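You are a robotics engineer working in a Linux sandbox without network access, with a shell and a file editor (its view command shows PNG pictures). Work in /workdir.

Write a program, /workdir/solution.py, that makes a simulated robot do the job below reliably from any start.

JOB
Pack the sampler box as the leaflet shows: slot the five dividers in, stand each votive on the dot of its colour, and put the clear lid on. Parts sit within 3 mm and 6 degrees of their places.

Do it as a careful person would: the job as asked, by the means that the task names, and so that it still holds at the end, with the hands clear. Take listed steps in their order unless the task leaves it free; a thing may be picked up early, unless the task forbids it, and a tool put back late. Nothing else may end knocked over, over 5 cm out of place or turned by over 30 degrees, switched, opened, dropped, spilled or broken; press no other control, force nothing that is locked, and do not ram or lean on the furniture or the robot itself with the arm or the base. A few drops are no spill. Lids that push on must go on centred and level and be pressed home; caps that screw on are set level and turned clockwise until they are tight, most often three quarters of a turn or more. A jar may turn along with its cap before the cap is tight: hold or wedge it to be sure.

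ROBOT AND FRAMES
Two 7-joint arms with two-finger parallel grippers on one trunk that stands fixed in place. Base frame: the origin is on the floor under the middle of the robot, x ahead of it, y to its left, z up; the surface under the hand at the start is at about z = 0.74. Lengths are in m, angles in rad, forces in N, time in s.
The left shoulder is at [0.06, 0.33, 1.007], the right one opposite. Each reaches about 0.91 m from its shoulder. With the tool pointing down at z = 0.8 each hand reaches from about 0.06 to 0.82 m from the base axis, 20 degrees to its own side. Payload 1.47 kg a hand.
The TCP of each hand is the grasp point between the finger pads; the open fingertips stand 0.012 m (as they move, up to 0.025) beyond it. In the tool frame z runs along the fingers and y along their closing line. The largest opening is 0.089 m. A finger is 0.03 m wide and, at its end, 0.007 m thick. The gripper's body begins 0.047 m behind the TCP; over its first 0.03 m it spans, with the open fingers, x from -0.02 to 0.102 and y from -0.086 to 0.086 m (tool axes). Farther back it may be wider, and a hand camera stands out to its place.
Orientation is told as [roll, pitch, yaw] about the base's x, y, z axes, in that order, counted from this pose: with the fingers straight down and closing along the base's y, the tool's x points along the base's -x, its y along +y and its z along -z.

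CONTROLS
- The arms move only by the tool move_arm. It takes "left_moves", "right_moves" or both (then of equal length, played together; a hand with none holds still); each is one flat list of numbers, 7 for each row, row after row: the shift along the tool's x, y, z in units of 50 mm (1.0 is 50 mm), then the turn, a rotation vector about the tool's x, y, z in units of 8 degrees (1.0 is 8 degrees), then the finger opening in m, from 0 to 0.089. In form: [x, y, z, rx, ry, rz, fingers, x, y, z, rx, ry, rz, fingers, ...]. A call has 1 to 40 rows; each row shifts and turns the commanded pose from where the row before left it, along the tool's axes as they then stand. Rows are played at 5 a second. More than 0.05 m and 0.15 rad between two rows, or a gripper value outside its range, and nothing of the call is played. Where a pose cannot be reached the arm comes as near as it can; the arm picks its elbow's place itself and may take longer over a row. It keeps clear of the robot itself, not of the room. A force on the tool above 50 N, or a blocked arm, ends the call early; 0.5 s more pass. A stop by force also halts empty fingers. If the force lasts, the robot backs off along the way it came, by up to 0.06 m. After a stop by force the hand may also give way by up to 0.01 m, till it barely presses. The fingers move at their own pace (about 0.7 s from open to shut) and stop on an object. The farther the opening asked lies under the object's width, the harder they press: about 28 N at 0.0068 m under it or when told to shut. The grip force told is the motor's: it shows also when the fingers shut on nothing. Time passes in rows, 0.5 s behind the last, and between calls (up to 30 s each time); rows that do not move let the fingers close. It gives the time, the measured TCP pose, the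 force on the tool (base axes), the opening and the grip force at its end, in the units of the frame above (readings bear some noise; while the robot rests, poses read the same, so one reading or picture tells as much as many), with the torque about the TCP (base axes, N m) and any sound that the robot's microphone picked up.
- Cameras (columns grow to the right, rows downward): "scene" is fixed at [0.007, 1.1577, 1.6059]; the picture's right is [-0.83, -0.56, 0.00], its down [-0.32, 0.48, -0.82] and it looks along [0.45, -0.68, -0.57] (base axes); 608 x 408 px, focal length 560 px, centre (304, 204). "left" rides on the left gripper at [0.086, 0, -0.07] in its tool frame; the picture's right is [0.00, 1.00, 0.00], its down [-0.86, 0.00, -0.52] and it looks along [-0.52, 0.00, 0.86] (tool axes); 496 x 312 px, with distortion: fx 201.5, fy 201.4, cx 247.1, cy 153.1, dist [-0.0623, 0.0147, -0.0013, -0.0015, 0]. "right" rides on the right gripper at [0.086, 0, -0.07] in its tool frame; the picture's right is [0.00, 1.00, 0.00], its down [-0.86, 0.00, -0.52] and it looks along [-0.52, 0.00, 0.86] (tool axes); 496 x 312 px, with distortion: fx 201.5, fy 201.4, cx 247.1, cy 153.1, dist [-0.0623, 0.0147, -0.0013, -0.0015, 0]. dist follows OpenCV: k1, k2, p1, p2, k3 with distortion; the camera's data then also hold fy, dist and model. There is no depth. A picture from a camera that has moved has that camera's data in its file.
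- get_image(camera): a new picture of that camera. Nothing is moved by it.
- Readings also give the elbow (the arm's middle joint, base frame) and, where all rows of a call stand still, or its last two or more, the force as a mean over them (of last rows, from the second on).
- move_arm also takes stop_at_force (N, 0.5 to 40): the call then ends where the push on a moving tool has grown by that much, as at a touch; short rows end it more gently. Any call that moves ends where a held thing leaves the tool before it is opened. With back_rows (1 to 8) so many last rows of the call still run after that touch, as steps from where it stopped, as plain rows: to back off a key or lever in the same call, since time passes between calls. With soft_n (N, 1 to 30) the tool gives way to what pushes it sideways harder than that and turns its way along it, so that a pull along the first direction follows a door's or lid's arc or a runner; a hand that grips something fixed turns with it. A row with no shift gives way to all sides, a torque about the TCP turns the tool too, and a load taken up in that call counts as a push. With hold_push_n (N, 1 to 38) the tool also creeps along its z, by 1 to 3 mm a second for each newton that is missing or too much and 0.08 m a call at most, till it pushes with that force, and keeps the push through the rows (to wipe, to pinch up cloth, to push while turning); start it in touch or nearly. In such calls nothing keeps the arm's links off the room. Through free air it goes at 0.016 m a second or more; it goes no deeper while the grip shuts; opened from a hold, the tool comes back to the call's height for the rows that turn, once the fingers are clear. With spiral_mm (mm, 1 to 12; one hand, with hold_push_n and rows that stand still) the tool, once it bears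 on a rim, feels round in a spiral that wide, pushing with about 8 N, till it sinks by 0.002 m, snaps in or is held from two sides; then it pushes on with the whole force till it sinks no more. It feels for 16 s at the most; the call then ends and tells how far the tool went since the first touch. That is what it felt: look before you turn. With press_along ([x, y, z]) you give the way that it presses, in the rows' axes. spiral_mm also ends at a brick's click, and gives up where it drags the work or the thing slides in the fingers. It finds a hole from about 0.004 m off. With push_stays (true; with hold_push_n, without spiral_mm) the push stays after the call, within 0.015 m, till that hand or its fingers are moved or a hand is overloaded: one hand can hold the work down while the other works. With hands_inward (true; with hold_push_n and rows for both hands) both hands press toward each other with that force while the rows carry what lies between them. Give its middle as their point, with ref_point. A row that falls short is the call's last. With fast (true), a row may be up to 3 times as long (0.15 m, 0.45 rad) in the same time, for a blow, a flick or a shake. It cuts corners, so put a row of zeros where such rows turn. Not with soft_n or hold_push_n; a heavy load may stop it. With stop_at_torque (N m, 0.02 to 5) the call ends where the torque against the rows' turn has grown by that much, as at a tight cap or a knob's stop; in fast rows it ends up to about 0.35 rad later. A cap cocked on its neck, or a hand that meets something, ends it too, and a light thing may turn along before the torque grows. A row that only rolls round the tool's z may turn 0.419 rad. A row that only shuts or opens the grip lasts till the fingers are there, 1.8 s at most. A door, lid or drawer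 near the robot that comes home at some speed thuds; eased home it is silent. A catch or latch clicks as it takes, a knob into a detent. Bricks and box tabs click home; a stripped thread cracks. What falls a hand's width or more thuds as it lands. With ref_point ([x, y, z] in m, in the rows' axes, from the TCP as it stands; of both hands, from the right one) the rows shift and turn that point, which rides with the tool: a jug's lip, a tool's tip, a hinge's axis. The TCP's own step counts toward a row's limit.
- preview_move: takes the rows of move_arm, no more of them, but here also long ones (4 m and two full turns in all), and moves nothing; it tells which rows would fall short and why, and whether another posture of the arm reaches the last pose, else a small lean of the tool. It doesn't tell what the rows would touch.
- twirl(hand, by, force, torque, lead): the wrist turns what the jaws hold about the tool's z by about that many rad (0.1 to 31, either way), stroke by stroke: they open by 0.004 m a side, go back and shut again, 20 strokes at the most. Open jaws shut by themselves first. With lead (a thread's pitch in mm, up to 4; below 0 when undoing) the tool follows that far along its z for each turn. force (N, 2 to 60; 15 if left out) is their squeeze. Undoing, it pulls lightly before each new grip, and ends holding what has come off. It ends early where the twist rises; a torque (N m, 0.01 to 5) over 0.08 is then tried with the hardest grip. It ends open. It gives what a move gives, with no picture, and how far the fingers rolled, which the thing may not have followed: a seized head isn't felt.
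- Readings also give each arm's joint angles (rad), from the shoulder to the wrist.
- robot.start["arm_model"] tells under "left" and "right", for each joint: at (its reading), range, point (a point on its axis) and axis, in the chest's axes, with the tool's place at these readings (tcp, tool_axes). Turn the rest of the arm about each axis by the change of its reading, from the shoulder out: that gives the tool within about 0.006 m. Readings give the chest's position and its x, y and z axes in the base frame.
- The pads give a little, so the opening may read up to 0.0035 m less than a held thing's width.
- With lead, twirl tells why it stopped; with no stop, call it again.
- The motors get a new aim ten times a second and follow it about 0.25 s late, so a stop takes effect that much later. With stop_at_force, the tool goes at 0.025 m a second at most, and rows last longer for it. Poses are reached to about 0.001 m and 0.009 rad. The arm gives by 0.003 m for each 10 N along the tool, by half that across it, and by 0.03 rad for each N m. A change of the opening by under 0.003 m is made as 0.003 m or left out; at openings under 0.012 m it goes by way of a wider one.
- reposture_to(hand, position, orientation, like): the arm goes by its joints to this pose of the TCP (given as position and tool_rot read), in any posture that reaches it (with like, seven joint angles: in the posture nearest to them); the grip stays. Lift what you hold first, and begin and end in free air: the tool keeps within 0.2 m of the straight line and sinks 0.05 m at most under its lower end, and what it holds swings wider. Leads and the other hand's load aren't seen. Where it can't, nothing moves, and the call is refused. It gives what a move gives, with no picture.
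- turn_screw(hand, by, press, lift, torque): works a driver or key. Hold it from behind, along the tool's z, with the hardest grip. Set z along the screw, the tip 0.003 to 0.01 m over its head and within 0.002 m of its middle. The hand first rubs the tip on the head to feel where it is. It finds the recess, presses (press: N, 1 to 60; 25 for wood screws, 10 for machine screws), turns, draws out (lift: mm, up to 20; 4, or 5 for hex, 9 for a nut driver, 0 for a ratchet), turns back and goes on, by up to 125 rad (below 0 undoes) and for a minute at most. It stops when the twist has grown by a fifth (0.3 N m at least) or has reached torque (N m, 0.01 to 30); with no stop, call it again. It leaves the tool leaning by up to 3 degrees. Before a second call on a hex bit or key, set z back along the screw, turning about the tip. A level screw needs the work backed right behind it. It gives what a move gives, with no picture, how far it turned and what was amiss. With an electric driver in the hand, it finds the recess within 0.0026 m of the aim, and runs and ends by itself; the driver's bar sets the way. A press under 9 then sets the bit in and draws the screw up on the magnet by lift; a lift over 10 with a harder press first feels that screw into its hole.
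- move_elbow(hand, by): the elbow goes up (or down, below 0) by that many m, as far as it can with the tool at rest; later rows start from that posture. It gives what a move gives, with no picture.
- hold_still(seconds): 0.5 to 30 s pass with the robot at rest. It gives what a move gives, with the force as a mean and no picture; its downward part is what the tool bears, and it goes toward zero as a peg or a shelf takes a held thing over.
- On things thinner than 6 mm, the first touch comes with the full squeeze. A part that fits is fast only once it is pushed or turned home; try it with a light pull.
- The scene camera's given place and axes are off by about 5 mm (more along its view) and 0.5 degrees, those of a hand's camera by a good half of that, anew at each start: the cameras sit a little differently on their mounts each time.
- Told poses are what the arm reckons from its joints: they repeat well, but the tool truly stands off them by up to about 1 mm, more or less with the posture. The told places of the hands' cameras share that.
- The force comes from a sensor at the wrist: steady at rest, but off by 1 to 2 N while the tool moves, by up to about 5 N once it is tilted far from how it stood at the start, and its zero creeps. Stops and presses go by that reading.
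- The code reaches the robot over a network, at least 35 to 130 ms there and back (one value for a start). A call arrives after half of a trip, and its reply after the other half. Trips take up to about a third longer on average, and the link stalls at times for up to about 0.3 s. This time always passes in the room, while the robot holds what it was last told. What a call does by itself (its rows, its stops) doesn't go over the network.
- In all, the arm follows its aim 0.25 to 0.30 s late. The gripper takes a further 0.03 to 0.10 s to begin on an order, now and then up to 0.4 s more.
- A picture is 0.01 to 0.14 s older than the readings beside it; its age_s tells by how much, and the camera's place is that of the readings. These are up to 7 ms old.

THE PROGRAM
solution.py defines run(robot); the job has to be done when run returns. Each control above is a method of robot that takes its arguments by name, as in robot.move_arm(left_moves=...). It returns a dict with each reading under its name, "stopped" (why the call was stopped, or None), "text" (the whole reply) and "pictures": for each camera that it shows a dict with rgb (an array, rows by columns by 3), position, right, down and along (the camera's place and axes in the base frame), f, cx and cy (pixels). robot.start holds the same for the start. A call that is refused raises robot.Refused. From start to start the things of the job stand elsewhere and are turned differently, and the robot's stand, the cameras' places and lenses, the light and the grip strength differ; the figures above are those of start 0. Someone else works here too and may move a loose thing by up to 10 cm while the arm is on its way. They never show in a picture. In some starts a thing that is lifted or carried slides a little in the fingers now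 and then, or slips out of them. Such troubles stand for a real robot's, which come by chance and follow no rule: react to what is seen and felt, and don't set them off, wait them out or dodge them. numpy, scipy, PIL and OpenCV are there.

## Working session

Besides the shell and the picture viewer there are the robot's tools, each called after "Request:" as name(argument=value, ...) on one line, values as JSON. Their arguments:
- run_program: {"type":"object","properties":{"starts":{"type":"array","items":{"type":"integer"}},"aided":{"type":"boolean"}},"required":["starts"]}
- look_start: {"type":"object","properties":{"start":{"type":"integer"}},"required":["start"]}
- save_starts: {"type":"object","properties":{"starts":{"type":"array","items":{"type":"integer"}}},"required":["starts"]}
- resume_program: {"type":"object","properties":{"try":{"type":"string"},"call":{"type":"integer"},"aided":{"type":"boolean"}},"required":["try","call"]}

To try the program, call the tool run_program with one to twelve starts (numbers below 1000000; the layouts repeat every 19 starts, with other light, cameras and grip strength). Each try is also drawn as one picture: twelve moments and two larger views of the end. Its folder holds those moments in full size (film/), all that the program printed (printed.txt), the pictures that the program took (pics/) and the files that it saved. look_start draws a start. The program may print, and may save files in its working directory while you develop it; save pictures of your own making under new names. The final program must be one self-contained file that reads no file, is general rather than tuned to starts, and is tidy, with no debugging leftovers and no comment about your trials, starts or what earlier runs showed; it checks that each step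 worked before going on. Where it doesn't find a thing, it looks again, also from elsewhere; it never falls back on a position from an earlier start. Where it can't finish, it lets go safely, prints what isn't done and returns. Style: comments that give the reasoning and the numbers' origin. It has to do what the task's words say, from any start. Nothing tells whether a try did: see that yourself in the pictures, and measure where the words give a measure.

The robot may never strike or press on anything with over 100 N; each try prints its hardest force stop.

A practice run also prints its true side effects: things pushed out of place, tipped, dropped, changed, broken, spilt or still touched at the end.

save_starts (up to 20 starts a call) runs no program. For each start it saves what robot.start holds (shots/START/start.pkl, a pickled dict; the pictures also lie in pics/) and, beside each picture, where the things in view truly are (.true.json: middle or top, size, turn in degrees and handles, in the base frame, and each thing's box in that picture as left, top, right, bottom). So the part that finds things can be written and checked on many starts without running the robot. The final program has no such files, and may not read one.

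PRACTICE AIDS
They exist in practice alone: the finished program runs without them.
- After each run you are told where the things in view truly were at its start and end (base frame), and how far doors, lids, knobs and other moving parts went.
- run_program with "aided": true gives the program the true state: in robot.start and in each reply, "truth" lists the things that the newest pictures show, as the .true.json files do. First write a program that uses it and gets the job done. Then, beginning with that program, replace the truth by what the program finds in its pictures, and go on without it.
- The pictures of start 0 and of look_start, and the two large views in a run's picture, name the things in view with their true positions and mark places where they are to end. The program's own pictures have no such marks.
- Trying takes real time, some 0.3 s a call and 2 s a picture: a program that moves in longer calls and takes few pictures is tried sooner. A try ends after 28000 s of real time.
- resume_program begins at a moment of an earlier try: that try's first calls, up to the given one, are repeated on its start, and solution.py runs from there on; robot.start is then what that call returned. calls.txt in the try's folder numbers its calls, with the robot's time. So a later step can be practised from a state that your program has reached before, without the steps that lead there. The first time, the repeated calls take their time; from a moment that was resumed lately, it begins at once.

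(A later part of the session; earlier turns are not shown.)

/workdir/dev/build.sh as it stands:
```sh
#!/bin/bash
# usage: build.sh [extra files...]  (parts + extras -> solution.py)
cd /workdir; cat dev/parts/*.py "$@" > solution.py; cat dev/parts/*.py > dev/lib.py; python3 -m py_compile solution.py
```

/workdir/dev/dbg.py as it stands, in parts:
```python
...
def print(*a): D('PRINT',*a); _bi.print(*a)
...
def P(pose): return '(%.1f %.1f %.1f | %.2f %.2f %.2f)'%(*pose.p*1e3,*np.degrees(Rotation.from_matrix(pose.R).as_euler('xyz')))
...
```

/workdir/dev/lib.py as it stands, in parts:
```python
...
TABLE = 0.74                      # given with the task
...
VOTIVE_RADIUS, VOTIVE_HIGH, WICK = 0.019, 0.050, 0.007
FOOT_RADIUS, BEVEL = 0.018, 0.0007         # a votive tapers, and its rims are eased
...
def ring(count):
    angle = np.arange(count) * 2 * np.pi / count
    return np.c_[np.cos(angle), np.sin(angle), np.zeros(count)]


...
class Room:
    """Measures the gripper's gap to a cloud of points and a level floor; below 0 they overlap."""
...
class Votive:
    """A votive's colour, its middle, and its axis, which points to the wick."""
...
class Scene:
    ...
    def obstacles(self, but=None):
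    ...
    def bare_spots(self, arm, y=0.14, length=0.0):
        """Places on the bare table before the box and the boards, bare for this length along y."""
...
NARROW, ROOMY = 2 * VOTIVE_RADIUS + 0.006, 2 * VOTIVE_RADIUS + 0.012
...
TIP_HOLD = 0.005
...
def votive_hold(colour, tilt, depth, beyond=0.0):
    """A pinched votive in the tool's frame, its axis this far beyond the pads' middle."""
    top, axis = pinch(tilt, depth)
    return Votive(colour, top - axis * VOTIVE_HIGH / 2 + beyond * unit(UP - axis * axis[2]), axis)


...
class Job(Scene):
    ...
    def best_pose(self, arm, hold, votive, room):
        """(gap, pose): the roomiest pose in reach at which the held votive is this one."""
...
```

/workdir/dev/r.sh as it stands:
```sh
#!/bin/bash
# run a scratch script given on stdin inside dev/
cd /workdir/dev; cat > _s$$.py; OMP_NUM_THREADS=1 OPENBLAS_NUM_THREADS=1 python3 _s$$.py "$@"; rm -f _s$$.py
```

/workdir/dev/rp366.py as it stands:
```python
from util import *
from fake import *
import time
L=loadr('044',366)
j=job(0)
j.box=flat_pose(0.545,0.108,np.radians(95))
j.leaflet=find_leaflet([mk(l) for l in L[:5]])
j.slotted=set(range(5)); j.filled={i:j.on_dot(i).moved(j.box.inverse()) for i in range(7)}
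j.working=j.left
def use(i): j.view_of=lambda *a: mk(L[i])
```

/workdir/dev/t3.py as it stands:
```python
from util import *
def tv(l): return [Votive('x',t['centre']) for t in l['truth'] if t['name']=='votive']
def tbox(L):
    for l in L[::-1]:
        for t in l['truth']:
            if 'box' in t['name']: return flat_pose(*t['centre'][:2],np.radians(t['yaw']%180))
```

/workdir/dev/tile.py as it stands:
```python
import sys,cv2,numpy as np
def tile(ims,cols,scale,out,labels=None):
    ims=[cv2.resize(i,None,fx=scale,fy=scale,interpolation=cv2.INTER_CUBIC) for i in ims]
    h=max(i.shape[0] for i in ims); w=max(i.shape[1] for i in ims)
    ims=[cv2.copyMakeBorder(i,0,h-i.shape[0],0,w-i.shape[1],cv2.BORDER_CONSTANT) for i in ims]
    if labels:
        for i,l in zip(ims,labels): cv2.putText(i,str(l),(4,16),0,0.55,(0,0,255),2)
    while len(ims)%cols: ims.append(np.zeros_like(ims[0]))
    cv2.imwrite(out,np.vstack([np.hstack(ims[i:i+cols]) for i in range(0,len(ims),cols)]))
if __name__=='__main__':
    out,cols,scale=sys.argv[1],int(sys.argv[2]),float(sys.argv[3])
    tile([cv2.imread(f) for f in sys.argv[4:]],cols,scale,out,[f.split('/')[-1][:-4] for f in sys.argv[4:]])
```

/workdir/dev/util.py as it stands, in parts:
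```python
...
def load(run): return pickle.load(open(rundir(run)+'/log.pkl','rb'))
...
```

```bash
cd /workdir/dev; cat parts/60_scene.py; cat fake.py
```

```text
# ------------------------------------------------------------ what is where: the scene
# Where to aim a wide view (x, y, twist) when something is sought. Together they cover
# the table from two or three sides; the first three show where the votives are laid out.
STATIONS = {"left": [(0.62, 0.22, 1.57), (0.62, 0.33, 0.0), (0.62, 0.40, -1.57), (0.42, 0.25, 0.0),
                     (0.45, 0.05, 1.0), (0.80, 0.50, 0.0), (0.45, 0.55, -1.0)],
            "right": [(0.58, -0.03, 1.57), (0.62, -0.27, -1.57), (0.62, -0.30, 0.0), (0.42, -0.15, 0.0),
                      (0.62, -0.30, 1.57), (0.45, -0.30, 0.0)]}
WHOLE_TABLE = ([0.22, -0.62], [1.0, 0.76])


class Scene:
    """Keeps track of the things on the table, and moves the arms about among them."""

    def __init__(self, robot):
        self.left, self.right = self.arms = [Arm(robot, side, self.lane) for side in ("left", "right")]
        self.working = None       # the arm that is not parked
        self.box = self.lid = self.leaflet = None
        self.dividers = []        # (pose, length) of those not yet in the box
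        self.votives = []         # those not yet on their dots
        self.bare = []            # places where the table's own top has been seen
        self.slotted = set()
        self.closed = False
        self.filled = {}          # cell index: its votive, in the box's frame

    @property
    def carrier(self):
        return next((arm for arm in self.arms if arm.load), None)

    @property
    def lid_in_hand(self):
        return bool(self.carrier and self.carrier.load.haze)

    # ---- getting about
    def obstacles(self, but=None):
        clouds = [votive.cloud() for votive in self.votives + self.packed() if votive is not but]
        clouds += [block_cloud(pose, [-length / 2, -0.002, -DIVIDER_HIGH], [length / 2, 0.002, 0.0])
                   for pose, length in self.dividers if pose is not but]
        if self.box:
            clouds.append(block_cloud(self.box, [*-BASE_HALF, TABLE], [*BASE_HALF, RIM]))
        if self.lid and self.lid is not but and not self.lid_in_hand:
            clouds.append(block_cloud(self.lid, [*-BASE_HALF, -LID_HIGH], [*BASE_HALF, 0.0]))
        if self.leaflet:
            clouds.append(leaflet_cloud(self.leaflet))
        return np.concatenate([np.zeros((0, 3)), *clouds])

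    def packed(self):
        return [votive.moved(self.box) for votive in self.filled.values()]

    def parking_y(self, arm):
        """The right hand stays 0.33 m from the box's middle, so that the left has room at every cell."""
        return 0.58 if arm is self.left else min(self.box.p[1] if self.box else 0.0, 0.0) - 0.33

    def parking(self, arm):
        """The right arm parks with its upper arm upright, which keeps the elbow off the wall."""
        x, twist = (0.28, -0.8) if arm is self.left else (0.50, 0.0)
        return arm.posed([x, self.parking_y(arm), 1.02], twist)

    def lane(self, arm):
        """A hand, which reaches 0.104 m from its axis, keeps off the parked one and the wall.

        The wall stands 0.62 m from where the box is laid out; 0.1 m are allowed for a moved box.
        """
        if arm is self.left:
            return self.parking_y(self.right) + 0.22, np.inf
        return min(self.box.p[1] - 0.41 if self.box else 0.0, -0.35), self.parking_y(self.left) - 0.22

    def park(self, arm):
        goal = self.parking(arm)
        with contextlib.suppress(FellShort):
            self.travel(arm, goal)
        arm.reposture(goal)

    def use(self, arm):
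        """Only one arm is over the table at a time."""
        other = self.right if arm is self.left else self.left
        if other is self.working or abs(other.aim.p[1]) < abs(self.parking_y(other)) - 0.01:
            self.park(other)
        elif abs(arm.joints[2]) > 0.9 and not arm.load:       # the elbow has drifted
            self.park(arm)
        self.working = arm
        return arm

    def turning_place(self, arm, pose):
        """Where the hand may turn and go across: well short of the leaflet, and upright.

        A leaning tool would fold the arm on the way, so it is first swung in under the wrist.
        """
        upright = arm.lifted(arm.posed(pose.p - WRIST_BACK * pose.R[:, 2] * [1, 1, 0], arm.twist(pose)))
        if pose.R[2, 2] > -0.85 and arm.reaches(upright):
            pose = upright
        limit = self.leaflet.p[0] - 0.12 if self.leaflet else np.inf
        return pose.shifted([min(limit - pose.p[0], 0.0), 0, 0])

    def travel(self, arm, goal):
        """Up, across and down to the goal."""
        across, turning = (goal.p - arm.aim.p)[:2], arm.aim.step_to(goal)[3:]
        if np.linalg.norm(across) < 0.015 and np.linalg.norm(turning) < 0.15:
            return arm.move(goal)
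        ends = [arm.lifted(arm.aim), arm.lifted(goal)]
        arm.move(ends[0], *(self.turning_place(arm, pose) for pose in ends), ends[1], goal)

    def view_of(self, arm, target, distance, twist):
        """A picture of the target from about this side, or None if the arm can't get there."""
        if not arm.load:
            arm.opening = WIDE_OPEN
        room = Room(self.obstacles(), BOARD, arm.opening)
        for change in (0.0, 0.4, -0.4, 0.8, -0.8):
            pose = arm.viewpoint(np.array(target, float), distance, twist + change)
            if pose and room.gap(arm.lifted(pose)) >= Room.PLENTY:
                with contextlib.suppress(FellShort):      # a picture from nearby does as well
                    self.travel(self.use(arm), arm.lifted(pose))
                return arm.look(LID_HAZE * self.closed)
        return None

    def nearer_arms(self, point):
        return sorted(self.arms, key=lambda arm: np.linalg.norm(point - arm.shoulder))

    def close_views(self, target, distance, twists):
        """Pictures of the target from these sides, one at a time."""
        arms = self.nearer_arms(target)
        arm = self.working if self.working and self.working.reaches(self.working.posed(target)) else arms[0]
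        return filter(None, (self.view_of(arm, target, distance, twist) for twist in twists))

    def wide_views(self, arms):
        """Pictures from all stations of these arms, one at a time."""
        for arm in arms:
            yield from filter(None, (self.view_of(arm, [x, y, TABLE], 0.37, twist)
                                     for x, y, twist in STATIONS[arm.side]))

    # ---- the box
    def calibrate(self, arm):
        """Find the empty box, and measure the camera's mount on it from four sides."""
        views = list(itertools.islice(self.wide_views([arm]), 1))
        self.box = next(map(search_box, views), None) or self.box or self.seek_box()
        for twist, distance in ((2.0, 0.24), (0.7, 0.26), (-0.7, 0.20), (-1.9, 0.24)):
            views += filter(None, [self.view_of(arm, self.box @ (FLOOR * UP), distance, twist)])
        for guess in filter(None, map(search_box, views[::-1])):
            mount, box, fit = fit_mount(views, TOLD_MOUNT, guess)
            D('mount', arm.side, np.round(fit.x[3:] * 1e3, 1), P(box), F(fit))
            if fit.support > 0.85 and len(views) > 3:
                arm.mount, self.box = mount, box
                self.leaflet = self.leaflet or find_leaflet(views)
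                return
        self.box = None
        raise Trouble("the pictures of the box don't agree")

    def see_box(self, view, hidden=(), guess=None):
        """Measure the box in this view, which the hulls hidden partly cover. True if it shows."""
        guess = guess or self.box
        cover = [votive.hull() for votive in self.votives] + [*hidden]
        box, fit = fit_box(view.without(cover), guess, self.filled, self.slotted)
        D('box', P(box), F(fit))
        if fit.support < 0.6 or fit.count < 25:
            return False
        self.box = box
        return True

    def seek_box(self):
        for view in self.wide_views([self.working] + [arm for arm in self.arms if arm is not self.working]):
            box = search_box(view, self.filled)
            if box and self.box and abs(wrap(box.yaw - self.box.yaw)) > np.pi / 2 and not self.filled:
                box = box @ Pose(R=turn_z(np.pi))
            if box and self.see_box(view, guess=box):
                return self.box
        raise Trouble("the box is nowhere to be seen")

    def find_box(self, view, hidden=()):
        """Measure the box, which may have been moved since it was last seen."""
        before = self.box
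        if not self.see_box(view, hidden):
            box = search_box(view.without(hidden), self.filled)
            if box and abs(wrap(box.yaw - before.yaw)) > np.pi / 2:
                box = box @ Pose(R=turn_z(np.pi))
            if not (box and self.see_box(view, hidden, box)):
                self.seek_box()
                raise Trouble("the box had to be sought")
        if np.linalg.norm(self.box.p - before.p) > 0.008:
            raise Trouble("the box has been moved")

    def in_box(self, point, margin=0.0):
        return self.box and np.all(np.abs(self.box.inverse() @ point)[:2] < BASE_HALF + margin)

    # ---- the dividers and the lid
    def loose_dividers(self, view, near):
        """The hints of standing dividers in this view, but for those that are slotted in."""
        slots = [slot_pose(self.box, index).inverse() for index in self.slotted]
        return [(pose, length) for pose, length in search_dividers(view, near)
                if not (self.in_box(pose.p) and any(abs((slot @ pose.p)[1]) < 0.008 for slot in slots))]

    def note_dividers(self, near):
        """One picture along the rack's slots tells the dividers' places, one across them their heights."""
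        views = list(self.close_views(near, 0.28, (-1.57, 0.0)))
        self.dividers = []
        for view in views:
            for hint, length in self.loose_dividers(view, near):
                pose, fit = fit_standing_divider(views, view.camera.p, hint, length)
                D('divider', length, P(pose), F(fit))
                known = any(abs((old.inverse() @ pose.p)[1]) < 0.004 for old, _ in self.dividers)
                if fit.support > 0.75 and not known:
                    self.dividers.append((pose, length))

    def find_divider(self, length):
        """A standing loose divider of this length, or None.

        First comes one that is stuck in the box, then one that stands higher than the
        others, then the farthest from the lid.
        """
        search = self.wide_views([self.right, self.left])
        while not any(size == length for _, size in self.dividers):
            wide = next(search, None)
            if wide is None:
                return None
            if hints := self.loose_dividers(wide, wide.on_level(wide.centre, BOARD)):
                self.note_dividers(np.median([pose.p for pose, _ in hints], axis=0))
        return min((pose for pose, size in self.dividers if size == length),
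                   key=lambda pose: (not self.in_box(pose.p), pose.p[0] - 20 * pose.p[2]))

    def side_views(self, divider, distance, apart):
        """Pictures of a divider: one from square across it, one from this angle farther round."""
        across = wrap(self.working.twist(Pose(divider.p, divider.R @ TOOL_DOWN)) + np.pi / 2, np.pi)
        return self.close_views(divider.p, distance, (across, across - np.sign(across) * apart))

    def find_fallen_divider(self, length):
        standing = [divider_hull(*item) for item in self.dividers]
        for wide in self.wide_views([self.right, self.left]):
            for strip, seen in face_hints(wide, Chart(*WHOLE_TABLE, 0.002), BOARD + RAIL_HIGH):
                if not (self.is_free_place(strip.p) or self.in_box(strip.p)):
                    continue
                views = [view.without(standing) for view in self.side_views(strip, 0.25, 2.4)]
                divider, fit = fit_fallen_divider(views or [wide], strip, seen, length)
                D('fallen', P(strip), round(seen, 3), P(divider), F(fit))
                if fit.support > 0.8 and fit.count > 60:          # one picture has 56 points
                    return divider
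        raise Trouble("no divider of the next length is to be seen")

    def measure_lid(self, head):
        """Look at the knob from two sides, and from more if the lid's outline is not clear."""
        looks = []
        for view in self.close_views(head - HEAD_HEIGHT * UP, 0.21, (-1.3, 1.3, 0.0, -2.2)):
            looks.append((view, knob_hints(view, Chart(head - 0.13, head + 0.13, 0.002), head[2])[:3]))
            views, hints = zip(*looks[-2:])
            points = [point for point, miss in (crossing(views, pair) for pair in itertools.product(*hints))
                      if len(views) == 2 and miss < 0.006 and 0.05 < point[2] - TABLE < 0.16]
            # A lid that has fallen may lie askew on the rack or on the box.
            for most_tilt, point in itertools.product((0.0, np.radians(24)), points[:2]):
                lid, fit = search_lid(views, point, most_tilt)
                D('lid', P(lid), F(fit))
                if fit.support > 0.5:
                    return lid
        return None

    def find_lid(self):
        def hints():
            if self.lid:
                yield self.lid @ (HEAD_HEIGHT * UP)
            for view in self.wide_views([self.right, self.left]):
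                places = knob_hints(view, Chart(*WHOLE_TABLE, 0.002), BOARD + LID_HIGH + HEAD_HEIGHT)
                yield from [place for place in places if self.is_free_place(place)][:2]

        self.lid = next(filter(None, map(self.measure_lid, hints())), None)
        if not self.lid:
            raise Trouble("the lid is nowhere to be seen")

    # ---- the votives
    def is_free_place(self, point):
        """Neither in the box nor on the leaflet, both of which bear coloured prints."""
        behind, across, _ = self.leaflet.inverse() @ point if self.leaflet else (-1, 0, 0)
        return not self.in_box(point) and not (behind > 0.01 and abs(across) < LEAFLET_WIDE / 2)

    def note_votives(self, view, chart, missing=None):
        """Bring the list of loose votives up to date in the part of the table that is charted.

        A votive of the missing colour may have fallen, so weaker signs of it are followed up.
        """
        def may_be_loose(hint):
            if hint.colour == missing and self.in_box(hint.middle):
                return not nearest_votive(self.packed(), missing, hint.middle, 0.03)
            return self.is_free_place(hint.middle)

        hints = list(filter(may_be_loose, votive_hints(view, chart, missing == "white")))
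        kept = []
        for votive in self.votives + hints:
            if any(np.linalg.norm((votive.middle - other.middle)[:2]) < 0.028 for other in kept):
                continue
            clear = in_front(view, votive, self.votives + hints + self.packed())
            if not chart.holds(votive.middle) or np.mean(clear.sees(clear.project(votive.hull()))) < 0.6:
                kept.append(votive)
                continue
            hinted = nearest_votive(hints, votive.colour, votive.middle, 0.02)
            fitted, fit = fit_votive([clear], votive, STANDING if votive.upright else KNOWN_TILT)
            fitted.sure = fit.support > 0.72 and np.linalg.norm(view.camera.p - fitted.middle) < 0.28
            D('votive', V(fitted), F(fit), 'hinted' * bool(hinted), 'old' * (votive in self.votives))
            if fit.support > 0.55 and (fitted.sure or not votive.sure):
                kept.append(fitted)
            elif hinted or fit.support > 0.55:
                votive.sure &= fit.support > 0.4
                kept.append(votive)
        self.votives = kept

    def votive_near(self, colour, place, within):
        return nearest_votive(self.votives, colour, place, within)

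    def inspect(self, votive):
        """Look closely at a votive; if it doesn't stand, from more sides. None if it is none."""
        views = []
        for view in self.close_views(votive.middle, 0.19, (0.0, -1.2, 1.2)):
            self.note_votives(view, Chart(votive.middle - 0.14, votive.middle + 0.14, 0.0025))
            votive = self.votive_near(votive.colour, votive.middle, 0.03) or votive
            if votive.sure and votive.upright:
                return votive
            views.append(in_front(view, votive, self.votives + self.packed()))
        self.votives = [other for other in self.votives if other is not votive]
        if views:
            votive, fit = fit_any_votive(views, votive)
            D('inspected', V(votive), F(fit))
            if fit.support > 0.55:
                votive.sure = True        # a toppled votive may have given more than one hint
                self.votives = [other for other in self.votives
                                if np.linalg.norm(other.middle - votive.middle) > 0.028] + [votive]
                return votive
        return None

    def find_votive(self, colour, goal):
        """A votive of this colour that has been seen closely; the one nearest to the goal."""
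        search = ((view, missing) for missing in (None, colour) for view in self.wide_views(self.arms))
        for _ in range(60):
            votive = self.votive_near(colour, goal, np.inf)
            if votive and votive.sure:
                return votive
            if votive:
                self.inspect(votive)
                continue
            view, missing = next(search, (None, None))
            if view is None:
                break
            self.note_votives(view, Chart(*WHOLE_TABLE, 0.0025), missing)
        raise Trouble(f"no {colour} votive is to be seen")

    def bare_spots(self, arm, y=0.14, length=0.0):
        """Places on the bare table before the box and the boards, bare for this length along y."""
        middle = np.array([0.40, y, TABLE])
        view = self.view_of(arm, middle, 0.33, 0.0)
        if view is None:
            return []
        chart = Chart(middle - [0.09, 0.2, 0], middle + [0.15, 0.26, 0], 0.0025)
        self.note_votives(view, chart)
        pixels = view.project(chart.points(TABLE))
        grey = view.sees(pixels) & (view.sample(view.saturation, pixels) < 0.2)
        grey &= view.sample(view.value, pixels) > 0.2
        room = ndimage.distance_transform_edt(np.pad(grey, 1))[1:-1, 1:-1] * chart.step
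        room = ndimage.minimum_filter1d(room, round(length / chart.step) + 1)
        spots = chart.points(TABLE)[::12, ::12][room[::12, ::12] > 0.04]
        cloud = self.obstacles()[:, :2]
        gaps = [np.hypot(*np.maximum(np.abs(cloud - spot[:2]) - [0, length / 2], 0).T).min(initial=0.1)
                for spot in spots]
        order = np.argsort([0.2 * np.linalg.norm(spot - middle) - gap for spot, gap in zip(spots, gaps)])
        chosen = []
        for i in order:
            if gaps[i] > 0.045 and all(np.linalg.norm(spots[i] - other) > 0.055 for other in chosen):
                chosen.append(spots[i])
        self.bare += chosen
        return chosen[:8]


from t3 import *
class FakeRobot:
    def __init__(s,n=0):
        s.start=pickle.load(open(sorted(glob.glob('/workdir/shots/*/start.pkl'))[n],'rb'))
def job(n=0):
    j=Job(FakeRobot(n))
    for a in j.arms: a.aim=j.parking(a)
    return j
```

```bash
cd /workdir/dev; ./build.sh dev/dbg.py; grep -n "aside\|inspected\|plan\|stand votive\|pic" ../runs/044_start366/dbg.txt | sed -n 1,80p | cut -c1-200; cat util.py | head -40
```

```text
2:  [pic 0 left view_of/<genexpr>/wide_views t=12 cpu=1]
3:  elbow left [0.21 0.35 1.26] [-0.3  0.4  0.5  1.5 -0.2  1.4  1.6] aside 0.04 13.9 (0.2 -0.2 -0.0 | -0.11 0.08 0.03)
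5:  [pic 1 left view_of/calibrate/work t=17 cpu=1]
7:  [pic 2 left view_of/calibrate/work t=21 cpu=1]
8:  elbow left [0.19 0.3  1.27] [ 0.1  0.3  0.4  1.8 -0.1  1.   0.8] aside 0.02 22.0 (0.4 0.2 -0.3 | 0.00 0.12 -0.26)
10:  [pic 3 left view_of/calibrate/work t=26 cpu=1]
12:  [pic 4 left view_of/calibrate/work t=30 cpu=2]
14:  elbow left [0.19 0.3  1.27] [ 0.1  0.3  0.4  1.9 -0.1  1.  -1.8] aside 0.03 33.4 (-0.1 -0.3 -0.4 | 0.26 0.03 -0.20)
16:  [pic 5 left view_of/<genexpr>/wide_views t=40 cpu=4]
25:  [pic 6 left view_of/<genexpr>/wide_views t=45 cpu=4]
37:  [pic 7 left view_of/<genexpr>/wide_views t=50 cpu=5]
52:  [pic 8 right view_of/<genexpr>/wide_views t=60 cpu=6]
54:  [pic 9 right view_of/calibrate/work t=63 cpu=6]
56:  [pic 10 right view_of/calibrate/work t=67 cpu=6]
58:  [pic 11 right view_of/calibrate/work t=71 cpu=6]
60:  [pic 12 right view_of/calibrate/work t=75 cpu=6]
63:  [pic 13 right view_of/<genexpr>/wide_views t=82 cpu=8]
65:  [pic 14 right view_of/<genexpr>/note_dividers t=90 cpu=8]
67:  [pic 15 right view_of/<genexpr>/note_dividers t=94 cpu=8]
89:  [pic 16 right take_divider/slot_divider/work t=103 cpu=12]
96:  [pic 17 right insert_divider/slot_divider/work t=118 cpu=12]
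100:  [pic 18 right insert_divider/slot_divider/work t=119 cpu=12]
104:  [pic 19 right insert_divider/slot_divider/work t=121 cpu=13]
108:  [pic 20 right insert_divider/slot_divider/work t=122 cpu=13]
116:  [pic 21 right view_of/<genexpr>/check_divider t=133 cpu=13]
120:  [pic 22 right take_divider/slot_divider/work t=139 cpu=13]
127:  [pic 23 right insert_divider/slot_divider/work t=153 cpu=14]
131:  [pic 24 right insert_divider/slot_divider/work t=155 cpu=14]
135:  [pic 25 right insert_divider/slot_divider/work t=156 cpu=14]
139:  [pic 26 right insert_divider/slot_divider/work t=157 cpu=14]
147:  [pic 27 right view_of/<genexpr>/check_divider t=168 cpu=15]
151:  [pic 28 right take_divider/slot_divider/work t=174 cpu=15]
158:  [pic 29 right insert_divider/slot_divider/work t=186 cpu=15]
162:  [pic 30 right insert_divider/slot_divider/work t=188 cpu=15]
166:  [pic 31 right insert_divider/slot_divider/work t=189 cpu=15]
170:  [pic 32 right insert_divider/slot_divider/work t=190 cpu=16]
174:  [pic 33 right insert_divider/slot_divider/work t=191 cpu=16]
182:  [pic 34 right view_of/<genexpr>/check_divider t=203 cpu=16]
186:  [pic 35 right take_divider/slot_divider/work t=211 cpu=16]
193:  [pic 36 right insert_divider/slot_divider/work t=223 cpu=16]
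197:  [pic 37 right insert_divider/slot_divider/work t=224 cpu=17]
201:  [pic 38 right insert_divider/slot_divider/work t=225 cpu=17]
209:  [pic 39 right view_of/<genexpr>/check_divider t=237 cpu=17]
213:  [pic 40 right take_divider/slot_divider/work t=245 cpu=17]
220:  [pic 41 right insert_divider/slot_divider/work t=257 cpu=17]
224:  [pic 42 right insert_divider/slot_divider/work t=258 cpu=18]
232:  [pic 43 right view_of/<genexpr>/check_divider t=269 cpu=18]
237:  [pic 44 left view_of/<genexpr>/inspect t=279 cpu=18]
244:plan left blue(693.3 352.5 772.9 | -0.00 0.00 1.00)! hold blue(0.0 0.0 32.6 | 0.00 0.00 -1.00) gap 9.4
246:  [pic 45 left take_votive/stand_votive/work t=284 cpu=21]
260:  [pic 46 left see_held_votive/set_votive_in/stand_votive t=297 cpu=21]
265:  [pic 47 left see_held_votive/set_votive_in/stand_votive t=298 cpu=22]
274:  [pic 48 left set_votive_in/stand_votive/work t=307 cpu=22]
277:  elbow left [0.26 0.27 1.22] [ 0.2  0.6  0.4  1.5 -0.2  1.1  0.2] aside 0.04 308.2 (0.4 0.1 -0.2 | -0.11 -0.17 -0.00)
279:  [pic 49 left view_of/<genexpr>/inspect t=312 cpu=23]
286:plan left green(559.5 352.5 772.7 | 0.00 0.00 1.00)! hold green(0.0 0.0 32.6 | 0.00 0.00 -1.00) gap 9.9
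288:  [pic 50 left take_votive/stand_votive/work t=317 cpu=25]
303:  [pic 51 left see_held_votive/set_votive_in/stand_votive t=329 cpu=26]
308:  [pic 52 left see_held_votive/set_votive_in/stand_votive t=331 cpu=26]
317:  [pic 53 left set_votive_in/stand_votive/work t=339 cpu=27]
321:  [pic 54 left view_of/<genexpr>/inspect t=343 cpu=27]
326:plan left yellow(626.4 285.4 773.1 | -0.00 0.00 1.00)! hold yellow(0.0 0.0 32.6 | 0.00 0.00 -1.00) gap 9.3
328:  [pic 55 left take_votive/stand_votive/work t=347 cpu=29]
341:  [pic 56 left see_held_votive/set_votive_in/stand_votive t=360 cpu=30]
346:  [pic 57 left see_held_votive/set_votive_in/stand_votive t=361 cpu=30]
355:  [pic 58 left set_votive_in/stand_votive/work t=370 cpu=31]
358:plan left red(624.5 420.5 771.1 | 0.00 0.00 1.00)! hold red(0.0 0.0 32.6 | 0.00 0.00 -1.00) gap 9.0
360:  [pic 59 left take_votive/stand_votive/work t=376 cpu=34]
373:  [pic 60 left see_held_votive/set_votive_in/stand_votive t=389 cpu=35]
378:  [pic 61 left see_held_votive/set_votive_in/stand_votive t=391 cpu=35]
387:  [pic 62 left set_votive_in/stand_votive/work t=399 cpu=36]
390:plan left purple(556.2 285.6 769.7 | -0.00 0.00 1.00)! hold purple(0.0 0.0 32.6 | 0.00 0.00 -1.00) gap 12.0
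392:  [pic 63 left take_votive/stand_votive/work t=404 cpu=39]
403:  [pic 64 left see_held_votive/set_votive_in/stand_votive t=419 cpu=39]
408:  [pic 65 left see_held_votive/set_votive_in/stand_votive t=420 cpu=40]
417:  [pic 66 left set_votive_in/stand_votive/work t=429 cpu=41]
420:plan left white(626.8 353.0 775.9 | 0.00 -0.00 1.00)! hold white(-3.4 0.0 34.8 | 0.17 0.00 -0.98) gap 12.0
422:  [pic 67 left take_votive/stand_votive/work t=435 cpu=43]
434:  [pic 68 left see_held_votive/set_votive_in/stand_votive t=448 cpu=44]
439:  [pic 69 left see_held_votive/set_votive_in/stand_votive t=450 cpu=45]
import sys,glob,pickle,json; sys.path.insert(0,'/workdir/dev')
from lib import *
from tile import tile
np.set_printoptions(suppress=True,linewidth=200,precision=4)
CAM=dict(f=201.5,fy=201.4,cx=247.1,cy=153.1,dist=[-0.0623,0.0147,-0.0013,-0.0015,0])
def rundir(run): return sorted(glob.glob(f'/workdir/runs/{run}*'))[0]
def load(run): return pickle.load(open(rundir(run)+'/log.pkl','rb'))
def mk(l,mount=None): return View(dict(l.get('cam',CAM),rgb=l['rgb']),Pose(*l['tool']),Pose(*l['mount']) if mount is None else mount,l['width'],l['tint'])
def P(pose): return '(%.1f %.1f %.1f | %.2f %.2f %.2f)'%(*pose.p*1e3,*np.degrees(Rotation.from_matrix(pose.R).as_euler('xyz')))
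def F(fit): return 'sup %.2f n %d'%(fit.support,fit.count)
def bgr(v,s=1): return cv2.resize(np.clip(v.rgb,0,255).astype(np.uint8)[...,::-1],None,fx=s,fy=s,interpolation=cv2.INTER_CUBIC)
def dots(im,v,pts,s,col=(0,0,255),r=1):
    for u in v.project(np.asarray(pts).reshape(-1,3)): cv2.circle(im,tuple(np.clip(np.round((u+.5)*s-.5),-999,9999).astype(int).tolist()),r,col,-1)
    return im
def ortho(v,frame,w,h,res):
    a,b=np.meshgrid((np.arange(int(w/res))+.5)*res-w/2,(np.arange(int(h/res))+.5)*res-h/2)
    return np.clip(v.sample(v.rgb,v.project(frame@np.dstack([a,-b,0*a])),cv2.INTER_CUBIC),0,255).astype(np.uint8)[...,::-1].copy()
NOM=Pose([0.0863,0,-0.0698],Rotation.from_euler('zyx',[90,-31.15,0],degrees=True).as_matrix())
def old(l,m):
    cam=camera_pose(l['pic']); return View(l['pic'],cam@NOM.inverse(),NOM.nudged(m),0.089,np.ones(3))
def loads(n,pre=('009','010','011')):
    for p in pre:
        g=glob.glob(f'/workdir/runs/{p}_start{n}/log.pkl')
        if g: return pickle.load(open(g[0],'rb'))
def V(v): return '%s(%.1f %.1f %.1f | %.2f %.2f %.2f)%s'%(v.colour,*v.middle*1e3,*v.axis,'!'*bool(v.sure))
import lib
lib.P,lib.F,lib.V=P,F,V
lib.D=lambda *a:None
def loadr(run,n): return pickle.load(open(f'/workdir/runs/{run}_start{n}/log.pkl','rb'))
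```

```bash
cd /workdir/dev; grep -n "aside \w*(\|inspected\|^plan\|stand votive\|bare_spots\|inspect t" ../runs/044_start366/dbg.txt | sed -n 8,70p | cut -c1-200; ls ../runs/044_start366/
```

```text
390:plan left purple(556.2 285.6 769.7 | -0.00 0.00 1.00)! hold purple(0.0 0.0 32.6 | 0.00 0.00 -1.00) gap 12.0
420:plan left white(626.8 353.0 775.9 | 0.00 -0.00 1.00)! hold white(-3.4 0.0 34.8 | 0.17 0.00 -0.98) gap 12.0
452:  [pic 71 left view_of/<genexpr>/inspect t=464 cpu=46]
457:  [pic 72 left view_of/bare_spots/plan_aside t=471 cpu=48]
458:plan left white(780.2 525.1 766.9 | -0.00 0.00 1.00)! hold white(5.1 0.0 29.7 | -0.34 0.00 -0.94) gap 10.2
469:aside white(370.0 120.0 765.0 | 0.00 0.00 1.00)
479:  [pic 75 left view_of/<genexpr>/inspect t=502 cpu=50]
481:plan left white(370.3 118.8 765.6 | 0.00 -0.00 1.00)! hold white(-3.4 0.0 34.8 | 0.17 0.00 -0.98) gap 12.0
512:  [pic 80 left view_of/<genexpr>/inspect t=536 cpu=55]
515:  [pic 81 left view_of/<genexpr>/inspect t=540 cpu=55]
518:  [pic 82 left view_of/<genexpr>/inspect t=547 cpu=55]
520:inspected purple(818.7 274.5 768.6 | 0.79 0.07 0.60) sup 0.87 n 115
522:  [pic 83 left view_of/bare_spots/plan_aside t=558 cpu=62]
523:plan left purple(818.7 274.5 768.6 | 0.79 0.07 0.60)! hold purple(-1.1 0.0 21.3 | 0.94 0.00 -0.34) gap 12.0
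534:aside purple(370.0 120.0 758.0 | 0.00 1.00 0.00)
544:  [pic 86 left view_of/<genexpr>/inspect t=594 cpu=67]
547:  [pic 87 left view_of/<genexpr>/inspect t=598 cpu=67]
550:  [pic 88 left view_of/<genexpr>/inspect t=604 cpu=68]
552:inspected purple(368.8 119.2 757.9 | -0.01 1.00 0.01) sup 0.85 n 112
554:  [pic 89 left view_of/bare_spots/plan_aside t=614 cpu=74]
556:plan left green(556.3 419.1 770.0 | -0.00 -0.00 1.00)! hold green(0.0 0.0 30.6 | 0.00 0.00 -1.00) gap 12.0
566:aside green(370.0 300.0 765.0 | 0.00 0.00 1.00)
576:  [pic 92 left view_of/bare_spots/plan_aside t=675 cpu=722]
580:  [pic 93 left view_of/<genexpr>/inspect t=708 cpu=1041]
582:plan left green(370.4 300.0 763.0 | 0.00 -0.00 1.00)! hold green(0.0 0.0 30.6 | 0.00 0.00 -1.00) gap 12.0
592:aside green(370.0 0.0 765.0 | 0.00 0.00 1.00)
602:  [pic 96 left view_of/bare_spots/plan_aside t=738 cpu=1048]
606:  [pic 97 left view_of/<genexpr>/inspect t=770 cpu=1426]
608:plan left green(370.2 -0.3 764.5 | 0.00 0.00 1.00)! hold green(0.0 0.0 30.6 | 0.00 0.00 -1.00) gap 12.0
618:aside green(370.0 300.0 765.0 | 0.00 0.00 1.00)
628:  [pic 100 left view_of/bare_spots/plan_aside t=801 cpu=1433]
632:  [pic 101 left view_of/<genexpr>/inspect t=834 cpu=1693]
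634:plan left green(370.6 298.6 763.2 | -0.00 -0.00 1.00)! hold green(0.0 0.0 30.6 | 0.00 0.00 -1.00) gap 12.0
644:aside green(370.0 0.0 765.0 | 0.00 0.00 1.00)
654:  [pic 104 left view_of/bare_spots/plan_aside t=864 cpu=1700]
658:  [pic 105 left view_of/<genexpr>/inspect t=897 cpu=2077]
660:plan left green(370.0 -0.8 763.8 | 0.00 0.00 1.00)! hold green(0.0 0.0 30.6 | 0.00 0.00 -1.00) gap 12.0
670:aside green(370.0 300.0 765.0 | 0.00 0.00 1.00)
680:  [pic 108 left view_of/bare_spots/plan_aside t=928 cpu=2085]
684:  [pic 109 left view_of/<genexpr>/inspect t=962 cpu=2346]
686:plan left green(370.5 299.3 762.6 | -0.00 -0.00 1.00)! hold green(0.0 0.0 30.6 | 0.00 0.00 -1.00) gap 12.0
696:aside green(370.0 0.0 765.0 | 0.00 0.00 1.00)
706:  [pic 112 left view_of/bare_spots/plan_aside t=991 cpu=2352]
710:  [pic 113 left view_of/<genexpr>/inspect t=1024 cpu=2726]
712:plan left green(369.9 -1.2 763.8 | 0.00 0.00 1.00)! hold green(0.0 0.0 30.6 | 0.00 0.00 -1.00) gap 12.0
722:aside green(370.0 300.0 765.0 | 0.00 0.00 1.00)
732:  [pic 116 left view_of/bare_spots/plan_aside t=1055 cpu=2734]
736:  [pic 117 left view_of/<genexpr>/inspect t=1088 cpu=3026]
738:plan left green(371.2 299.4 762.8 | -0.00 0.00 1.00)! hold green(0.0 0.0 30.6 | 0.00 0.00 -1.00) gap 12.0
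748:aside green(370.0 0.0 765.0 | 0.00 0.00 1.00)
758:  [pic 120 left view_of/bare_spots/plan_aside t=1118 cpu=3033]
762:  [pic 121 left view_of/<genexpr>/inspect t=1150 cpu=3354]
764:plan left green(370.2 -0.4 764.7 | -0.00 0.00 1.00)! hold green(0.0 0.0 30.6 | 0.00 0.00 -1.00) gap 12.0
774:aside green(370.0 300.0 765.0 | 0.00 0.00 1.00)
784:  [pic 124 left view_of/bare_spots/plan_aside t=1181 cpu=3361]
788:  [pic 125 left view_of/<genexpr>/inspect t=1214 cpu=3609]
790:plan left green(369.5 298.5 763.5 | 0.00 -0.00 1.00)! hold green(0.0 0.0 30.6 | 0.00 0.00 -1.00) gap 12.0
800:aside green(370.0 0.0 765.0 | 0.00 0.00 1.00)
810:  [pic 128 left view_of/bare_spots/plan_aside t=1243 cpu=3615]
814:  [pic 129 left view_of/<genexpr>/inspect t=1276 cpu=3976]
816:plan left green(370.2 -0.4 763.6 | 0.00 0.00 1.00)! hold green(0.0 0.0 30.6 | 0.00 0.00 -1.00) gap 12.0
826:aside green(370.0 300.0 765.0 | 0.00 0.00 1.00)
836:PRINT Not finished: could not stand votive 8 (purple) on its dot. Dividers in: 5 of 5; votives on their dots: 7 of 12; lid not on.
calls.txt
dbg.txt
film
film.png
log.pkl
pics
printed.txt
solution.py
```

```bash
cd /workdir/dev; ./r.sh <<'E'
from rp366 import *
for pic in (83,89):
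    use(pic); j.votives=[]; j.bare=[]
    print(pic,[tuple(np.round(s[:2]*1e3).astype(int).tolist()) for s in j.bare_spots(j.left)])
print('box',P(j.box), 'leaflet',P(j.leaflet))
j.votives=[]
import lib
xs=[0.31,0.34,0.37,0.40,0.43,0.46]
ys=np.arange(-0.09,0.5,0.06)
for arm in j.arms:
  for tilt in (40,50,60,70):
    print(arm.side,'stand tilt',tilt,' ys',np.round(ys,2))
    hold=votive_hold('purple',np.radians(tilt),0.012,TIP_HOLD)
    for x in xs:
        row=[]
        for y in ys:
            v=Votive('purple',np.array([x,y,TABLE+VOTIVE_HIGH/2]))
            g,t=j.best_pose(arm,hold,v,Room(j.obstacles(),TABLE,ROOMY))
            row.append('   - ' if t is None else '%5.1f'%(g*1e3))
        print('  x',x,' '.join(row))
E
```

```text
83 [(370, 120), (370, 60), (370, 180), (370, 300), (370, 0), (430, 330), (370, 240), (430, 270)]
89 [(370, 300), (370, 0), (430, 330), (370, 210), (430, 270)]
box (545.0 108.0 0.0 | 0.00 0.00 95.00) leaflet (841.0 208.0 740.0 | 0.00 0.00 0.00)
left stand tilt 40  ys [-0.09 -0.03  0.03  0.09  0.15  0.21  0.27  0.33  0.39  0.45]
  x 0.31  12.0  12.0    -     -     -     -     -     -     -     - 
  x 0.34  12.0  12.0  12.0    -     -     -     -     -     -     - 
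  x 0.37  12.0  12.0  12.0    -     -     -     -     -     -     - 
  x 0.4  12.0  12.0  12.0  12.0    -     -     -     -     -     - 
  x 0.43  12.0  12.0  12.0  12.0   4.3    -     -     -     -     - 
  x 0.46  12.0   7.6  -0.7  -1.2  -3.4  -1.0    -     -     -   12.0
left stand tilt 50  ys [-0.09 -0.03  0.03  0.09  0.15  0.21  0.27  0.33  0.39  0.45]
  x 0.31    -     -     -     -     -     -     -     -     -     - 
  x 0.34    -     -     -     -     -     -     -     -     -     - 
  x 0.37  12.0    -     -     -     -     -     -     -     -     - 
  x 0.4  12.0    -     -     -     -     -     -     -     -     - 
  x 0.43  12.0   4.6    -     -     -     -     -     -     -     - 
  x 0.46  12.0   7.9    -     -     -     -     -     -     -     - 
left stand tilt 60  ys [-0.09 -0.03  0.03  0.09  0.15  0.21  0.27  0.33  0.39  0.45]
  x 0.31    -     -     -     -     -     -     -     -     -     - 
  x 0.34    -     -     -     -     -     -     -     -     -     - 
  x 0.37    -     -     -     -     -     -     -     -     -     - 
  x 0.4    -     -     -     -     -     -     -     -     -     - 
  x 0.43   0.8    -     -     -     -     -     -     -     -     - 
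  x 0.46  -9.5    -     -     -     -     -     -     -     -     - 
left stand tilt 70  ys [-0.09 -0.03  0.03  0.09  0.15  0.21  0.27  0.33  0.39  0.45]
  x 0.31    -     -     -     -     -     -     -     -     -     - 
  x 0.34    -     -     -     -     -     -     -     -     -     - 
  x 0.37    -     -     -     -     -     -     -     -     -     - 
  x 0.4 -17.3    -     -     -     -     -     -     -     -     - 
  x 0.43 -25.8    -     -     -     -     -     -     -     -     - 
  x 0.46 -33.3 -35.0    -     -     -     -     -     -     -     - 
right stand tilt 40  ys [-0.09 -0.03  0.03  0.09  0.15  0.21  0.27  0.33  0.39  0.45]
  x 0.31    -     -   12.0  12.0  12.0  12.0  12.0  12.0    -     - 
  x 0.34    -   12.0  12.0  12.0  12.0  12.0  12.0  12.0    -     - 
  x 0.37    -   12.0  12.0  12.0  12.0  12.0  12.0  12.0    -     - 
  x 0.4  12.0  12.0  12.0  12.0  12.0  12.0  12.0  12.0    -     - 
  x 0.43  12.0  12.0  12.0  12.0  10.5   6.5  12.0  12.0    -     - 
  x 0.46  12.0  12.0  -0.6  -1.2  -2.3  -3.5  10.0  12.0    -     - 
right stand tilt 50  ys [-0.09 -0.03  0.03  0.09  0.15  0.21  0.27  0.33  0.39  0.45]
  x 0.31    -     -     -     -   12.0  12.0  12.0  12.0    -     - 
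  x 0.34    -     -     -     -   12.0  12.0  12.0  12.0    -     - 
  x 0.37    -     -     -   12.0  12.0  12.0  12.0  12.0    -     - 
  x 0.4    -     -     -   12.0  12.0  12.0  12.0  12.0    -     - 
  x 0.43    -     -   10.2  12.0  12.0   4.4  12.0  12.0    -     - 
  x 0.46    -     -   -3.5  -1.4  -2.6  -3.8   7.3  12.0    -     - 
right stand tilt 60  ys [-0.09 -0.03  0.03  0.09  0.15  0.21  0.27  0.33  0.39  0.45]
  x 0.31    -     -     -     -     -    5.0  12.0  12.0    -     - 
  x 0.34    -     -     -     -    3.6   3.8  11.9  12.0    -     - 
  x 0.37    -     -     -     -    2.8   3.8   4.3  12.0    -     - 
  x 0.4    -     -     -     -   -7.3   0.6   3.7   4.1    -     - 
  x 0.43    -     -     -   -5.8  -5.2  -5.0   3.8   3.8    -     - 
  x 0.46    -     -     -   -9.8  -4.6  -5.9   3.6   3.6    -     - 
right stand tilt 70  ys [-0.09 -0.03  0.03  0.09  0.15  0.21  0.27  0.33  0.39  0.45]
  x 0.31    -     -     -     -  -21.5 -17.3 -15.8  -2.5    -     - 
  x 0.34    -     -     -     -  -26.6 -18.0 -17.2 -13.1    -     - 
  x 0.37    -     -     -     -  -31.9 -24.3 -17.3 -16.6    -     - 
  x 0.4    -     -     -  -34.7 -34.8 -21.2 -17.6 -17.5    -     - 
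  x 0.43    -     -     -  -23.8 -33.2 -27.2 -19.3 -17.5    -     - 
  x 0.46    -     -  -14.0 -19.4 -29.9 -32.2 -26.1 -17.1    -     - 
```

```bash
cd /workdir/dev; python3 - <<'E'
import pickle,cv2,numpy as np
L=pickle.load(open('/workdir/runs/044_start366/log.pkl','rb'))
im=np.hstack([L[83]['rgb'],L[89]['rgb']])[...,::-1]
cv2.imwrite('/workdir/v/a.png',cv2.resize(im,None,fx=1.6,fy=1.6))
E
grep -n "class Room" -A48 parts/*.py | cut -d- -f3- | cut -c1-140
```

```text
parts/10_head.py:200:class Room:
    """Measures the gripper's gap to a cloud of points and a level floor; below 0 they overlap."""

    PLENTY = 0.012

    def __init__(self, cloud, floor, opening):
        self.cloud, self.floor = cloud, floor
        self.blocks, self.corners = gripper_blocks(opening), gripper_corners(opening)
        self.low, self.high = self.corners.min(0) - self.PLENTY, self.corners.max(0) + self.PLENTY

    def gap(self, tool):
        points = tool.inverse() @ self.cloud
        points = points[np.all((points > self.low) & (points < self.high), axis=1)][:, None]
        beyond = np.maximum(self.blocks[:, 0] - points, points - self.blocks[:, 1])
        gaps = np.linalg.norm(np.maximum(beyond, 0), axis=2) + np.minimum(beyond.max(2), 0)
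        return min(gaps.min(initial=self.PLENTY), (tool @ self.corners)[:, 2].min() - self.floor)


def block_cloud(pose, low, high):
    """Points 6 mm apart on the top and the sides of a block."""
    ticks = [np.linspace(a, b, int((b - a) / 0.006) + 2) for a, b in zip(low, high)]
    grid = np.stack(np.meshgrid(*ticks), -1).reshape(-1, 3)
    return pose @ grid[np.any(grid[:, :2] == low[:2], axis=1) | np.any(grid == high, axis=1)]
```

View /workdir/v/a.png

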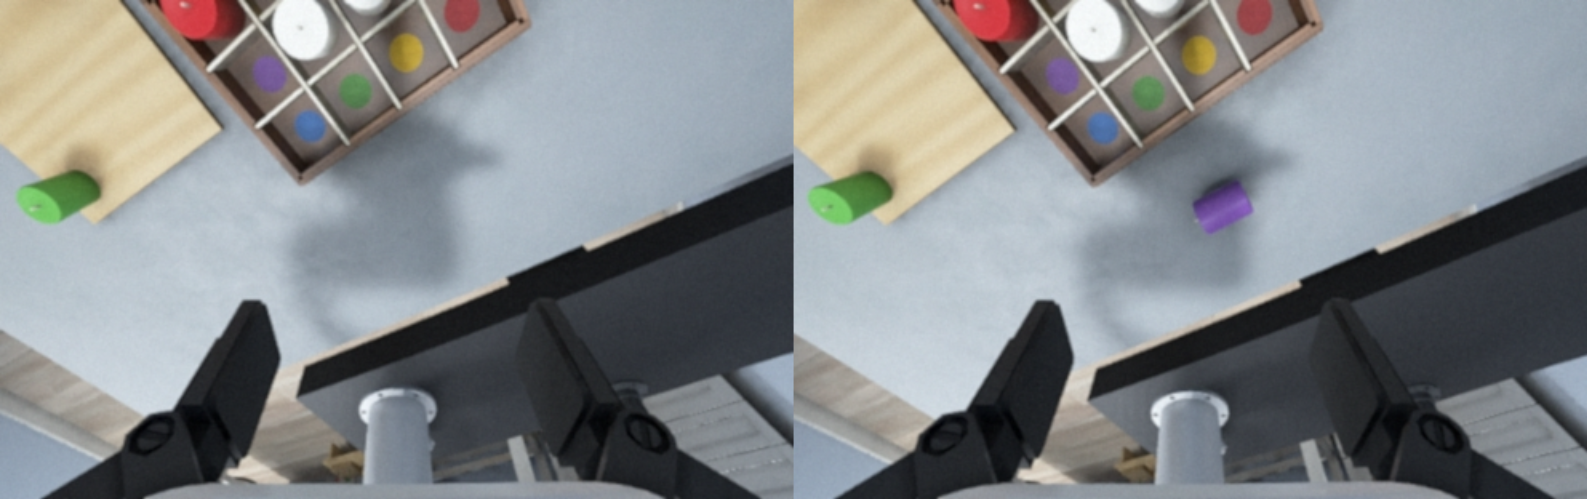

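```bash
cd /workdir/dev; ./r.sh <<'E'
from rp366 import *
j.votives=[]
room=Room(j.obstacles(),TABLE,ROOMY)
for arm in j.arms:
  print(arm.side,'least tilt (of 30,40,50,60,70) at which a lying votive can be taken with gap>6; cols: axis angle', list(range(0,360,30)))
  for x,y in [(0.37,y) for y in (-0.06,0,0.06,0.12,0.18,0.24,0.30)]+[(0.43,-0.03),(0.43,0.27),(0.43,0.33)]:
    row=[]
    for ax in ring(12):
        v=Votive('purple',np.array([x,y,TABLE+FOOT_RADIUS]),ax)
        ok=[t for t in (30,40,50,60,70) if j.best_pose(arm,votive_hold('purple',np.radians(t),0.012,TIP_HOLD),v,room)[0]>0.006]
        row.append('%7s'%(('%d-%d'%(ok[0],ok[-1])) if ok else '-'))
    print('  ',x,y,' '.join(row))
E
```

```text
left least tilt (of 30,40,50,60,70) at which a lying votive can be taken with gap>6; cols: axis angle [0, 30, 60, 90, 120, 150, 180, 210, 240, 270, 300, 330]
   0.37 -0.06   60-70   70-70   70-70   60-70       -       -   60-70   70-70       -       -       -   70-70
   0.37 0   70-70   70-70   70-70   60-70       -       -   60-70   60-70   70-70   70-70   70-70   60-70
   0.37 0.06   70-70   70-70   70-70   60-70       -       -   60-70   60-70   60-70   60-70   60-70   70-70
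   0.37 0.12   70-70   70-70   70-70   60-70       -       -   60-70   60-70   60-70   60-70   60-70   70-70
   0.37 0.18   70-70   70-70   60-70   60-70   70-70       -       -   60-70   60-70   60-70   70-70   70-70
   0.37 0.24   70-70   60-70   60-70   60-70   70-70       -       -   70-70   60-70   60-70   70-70   70-70
   0.37 0.3   60-70   60-70   60-70   60-70   60-70       -       -       -   60-70   60-70   70-70   70-70
   0.43 -0.03       -       -       -       -       -       -   60-70   60-70   70-70       -       -       -
   0.43 0.27   60-70   60-70   60-70   60-70   60-70       -       -   60-70   70-70   70-70   70-70   70-70
   0.43 0.33   60-70   60-70   60-70   60-70   60-70   60-60       -   70-70   60-70   70-70   70-70   60-70
right least tilt (of 30,40,50,60,70) at which a lying votive can be taken with gap>6; cols: axis angle [0, 30, 60, 90, 120, 150, 180, 210, 240, 270, 300, 330]
   0.37 -0.06   60-70   70-70   70-70   60-70   60-70   60-70   60-70       -       -   60-70   60-70   60-70
   0.37 0   70-70   70-70   70-70   60-70   60-70   60-70   60-70       -       -   60-70   60-70   60-70
   0.37 0.06   70-70   70-70   70-70   60-70   70-70   60-70   60-70       -       -   60-70   60-70   70-70
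   0.37 0.12   70-70   70-70   70-70   60-70       -   70-70   60-70   70-70       -   60-70   60-70   70-70
   0.37 0.18   70-70   70-70       -       -       -       -   70-70   60-70       -   60-70   70-70   70-70
   0.37 0.24   70-70       -       -       -       -       -       -       -       -   60-70   70-70   70-70
   0.37 0.3       -       -       -       -       -       -       -       -       -   60-70   70-70   70-70
   0.43 -0.03       -       -       -       -       -   60-70   60-70       -       -   60-70       -       -
   0.43 0.27       -       -       -       -       -       -       -   60-70       -   70-70   70-70       -
   0.43 0.33       -       -       -       -       -       -       -       -       -   70-70   70-70       -
```

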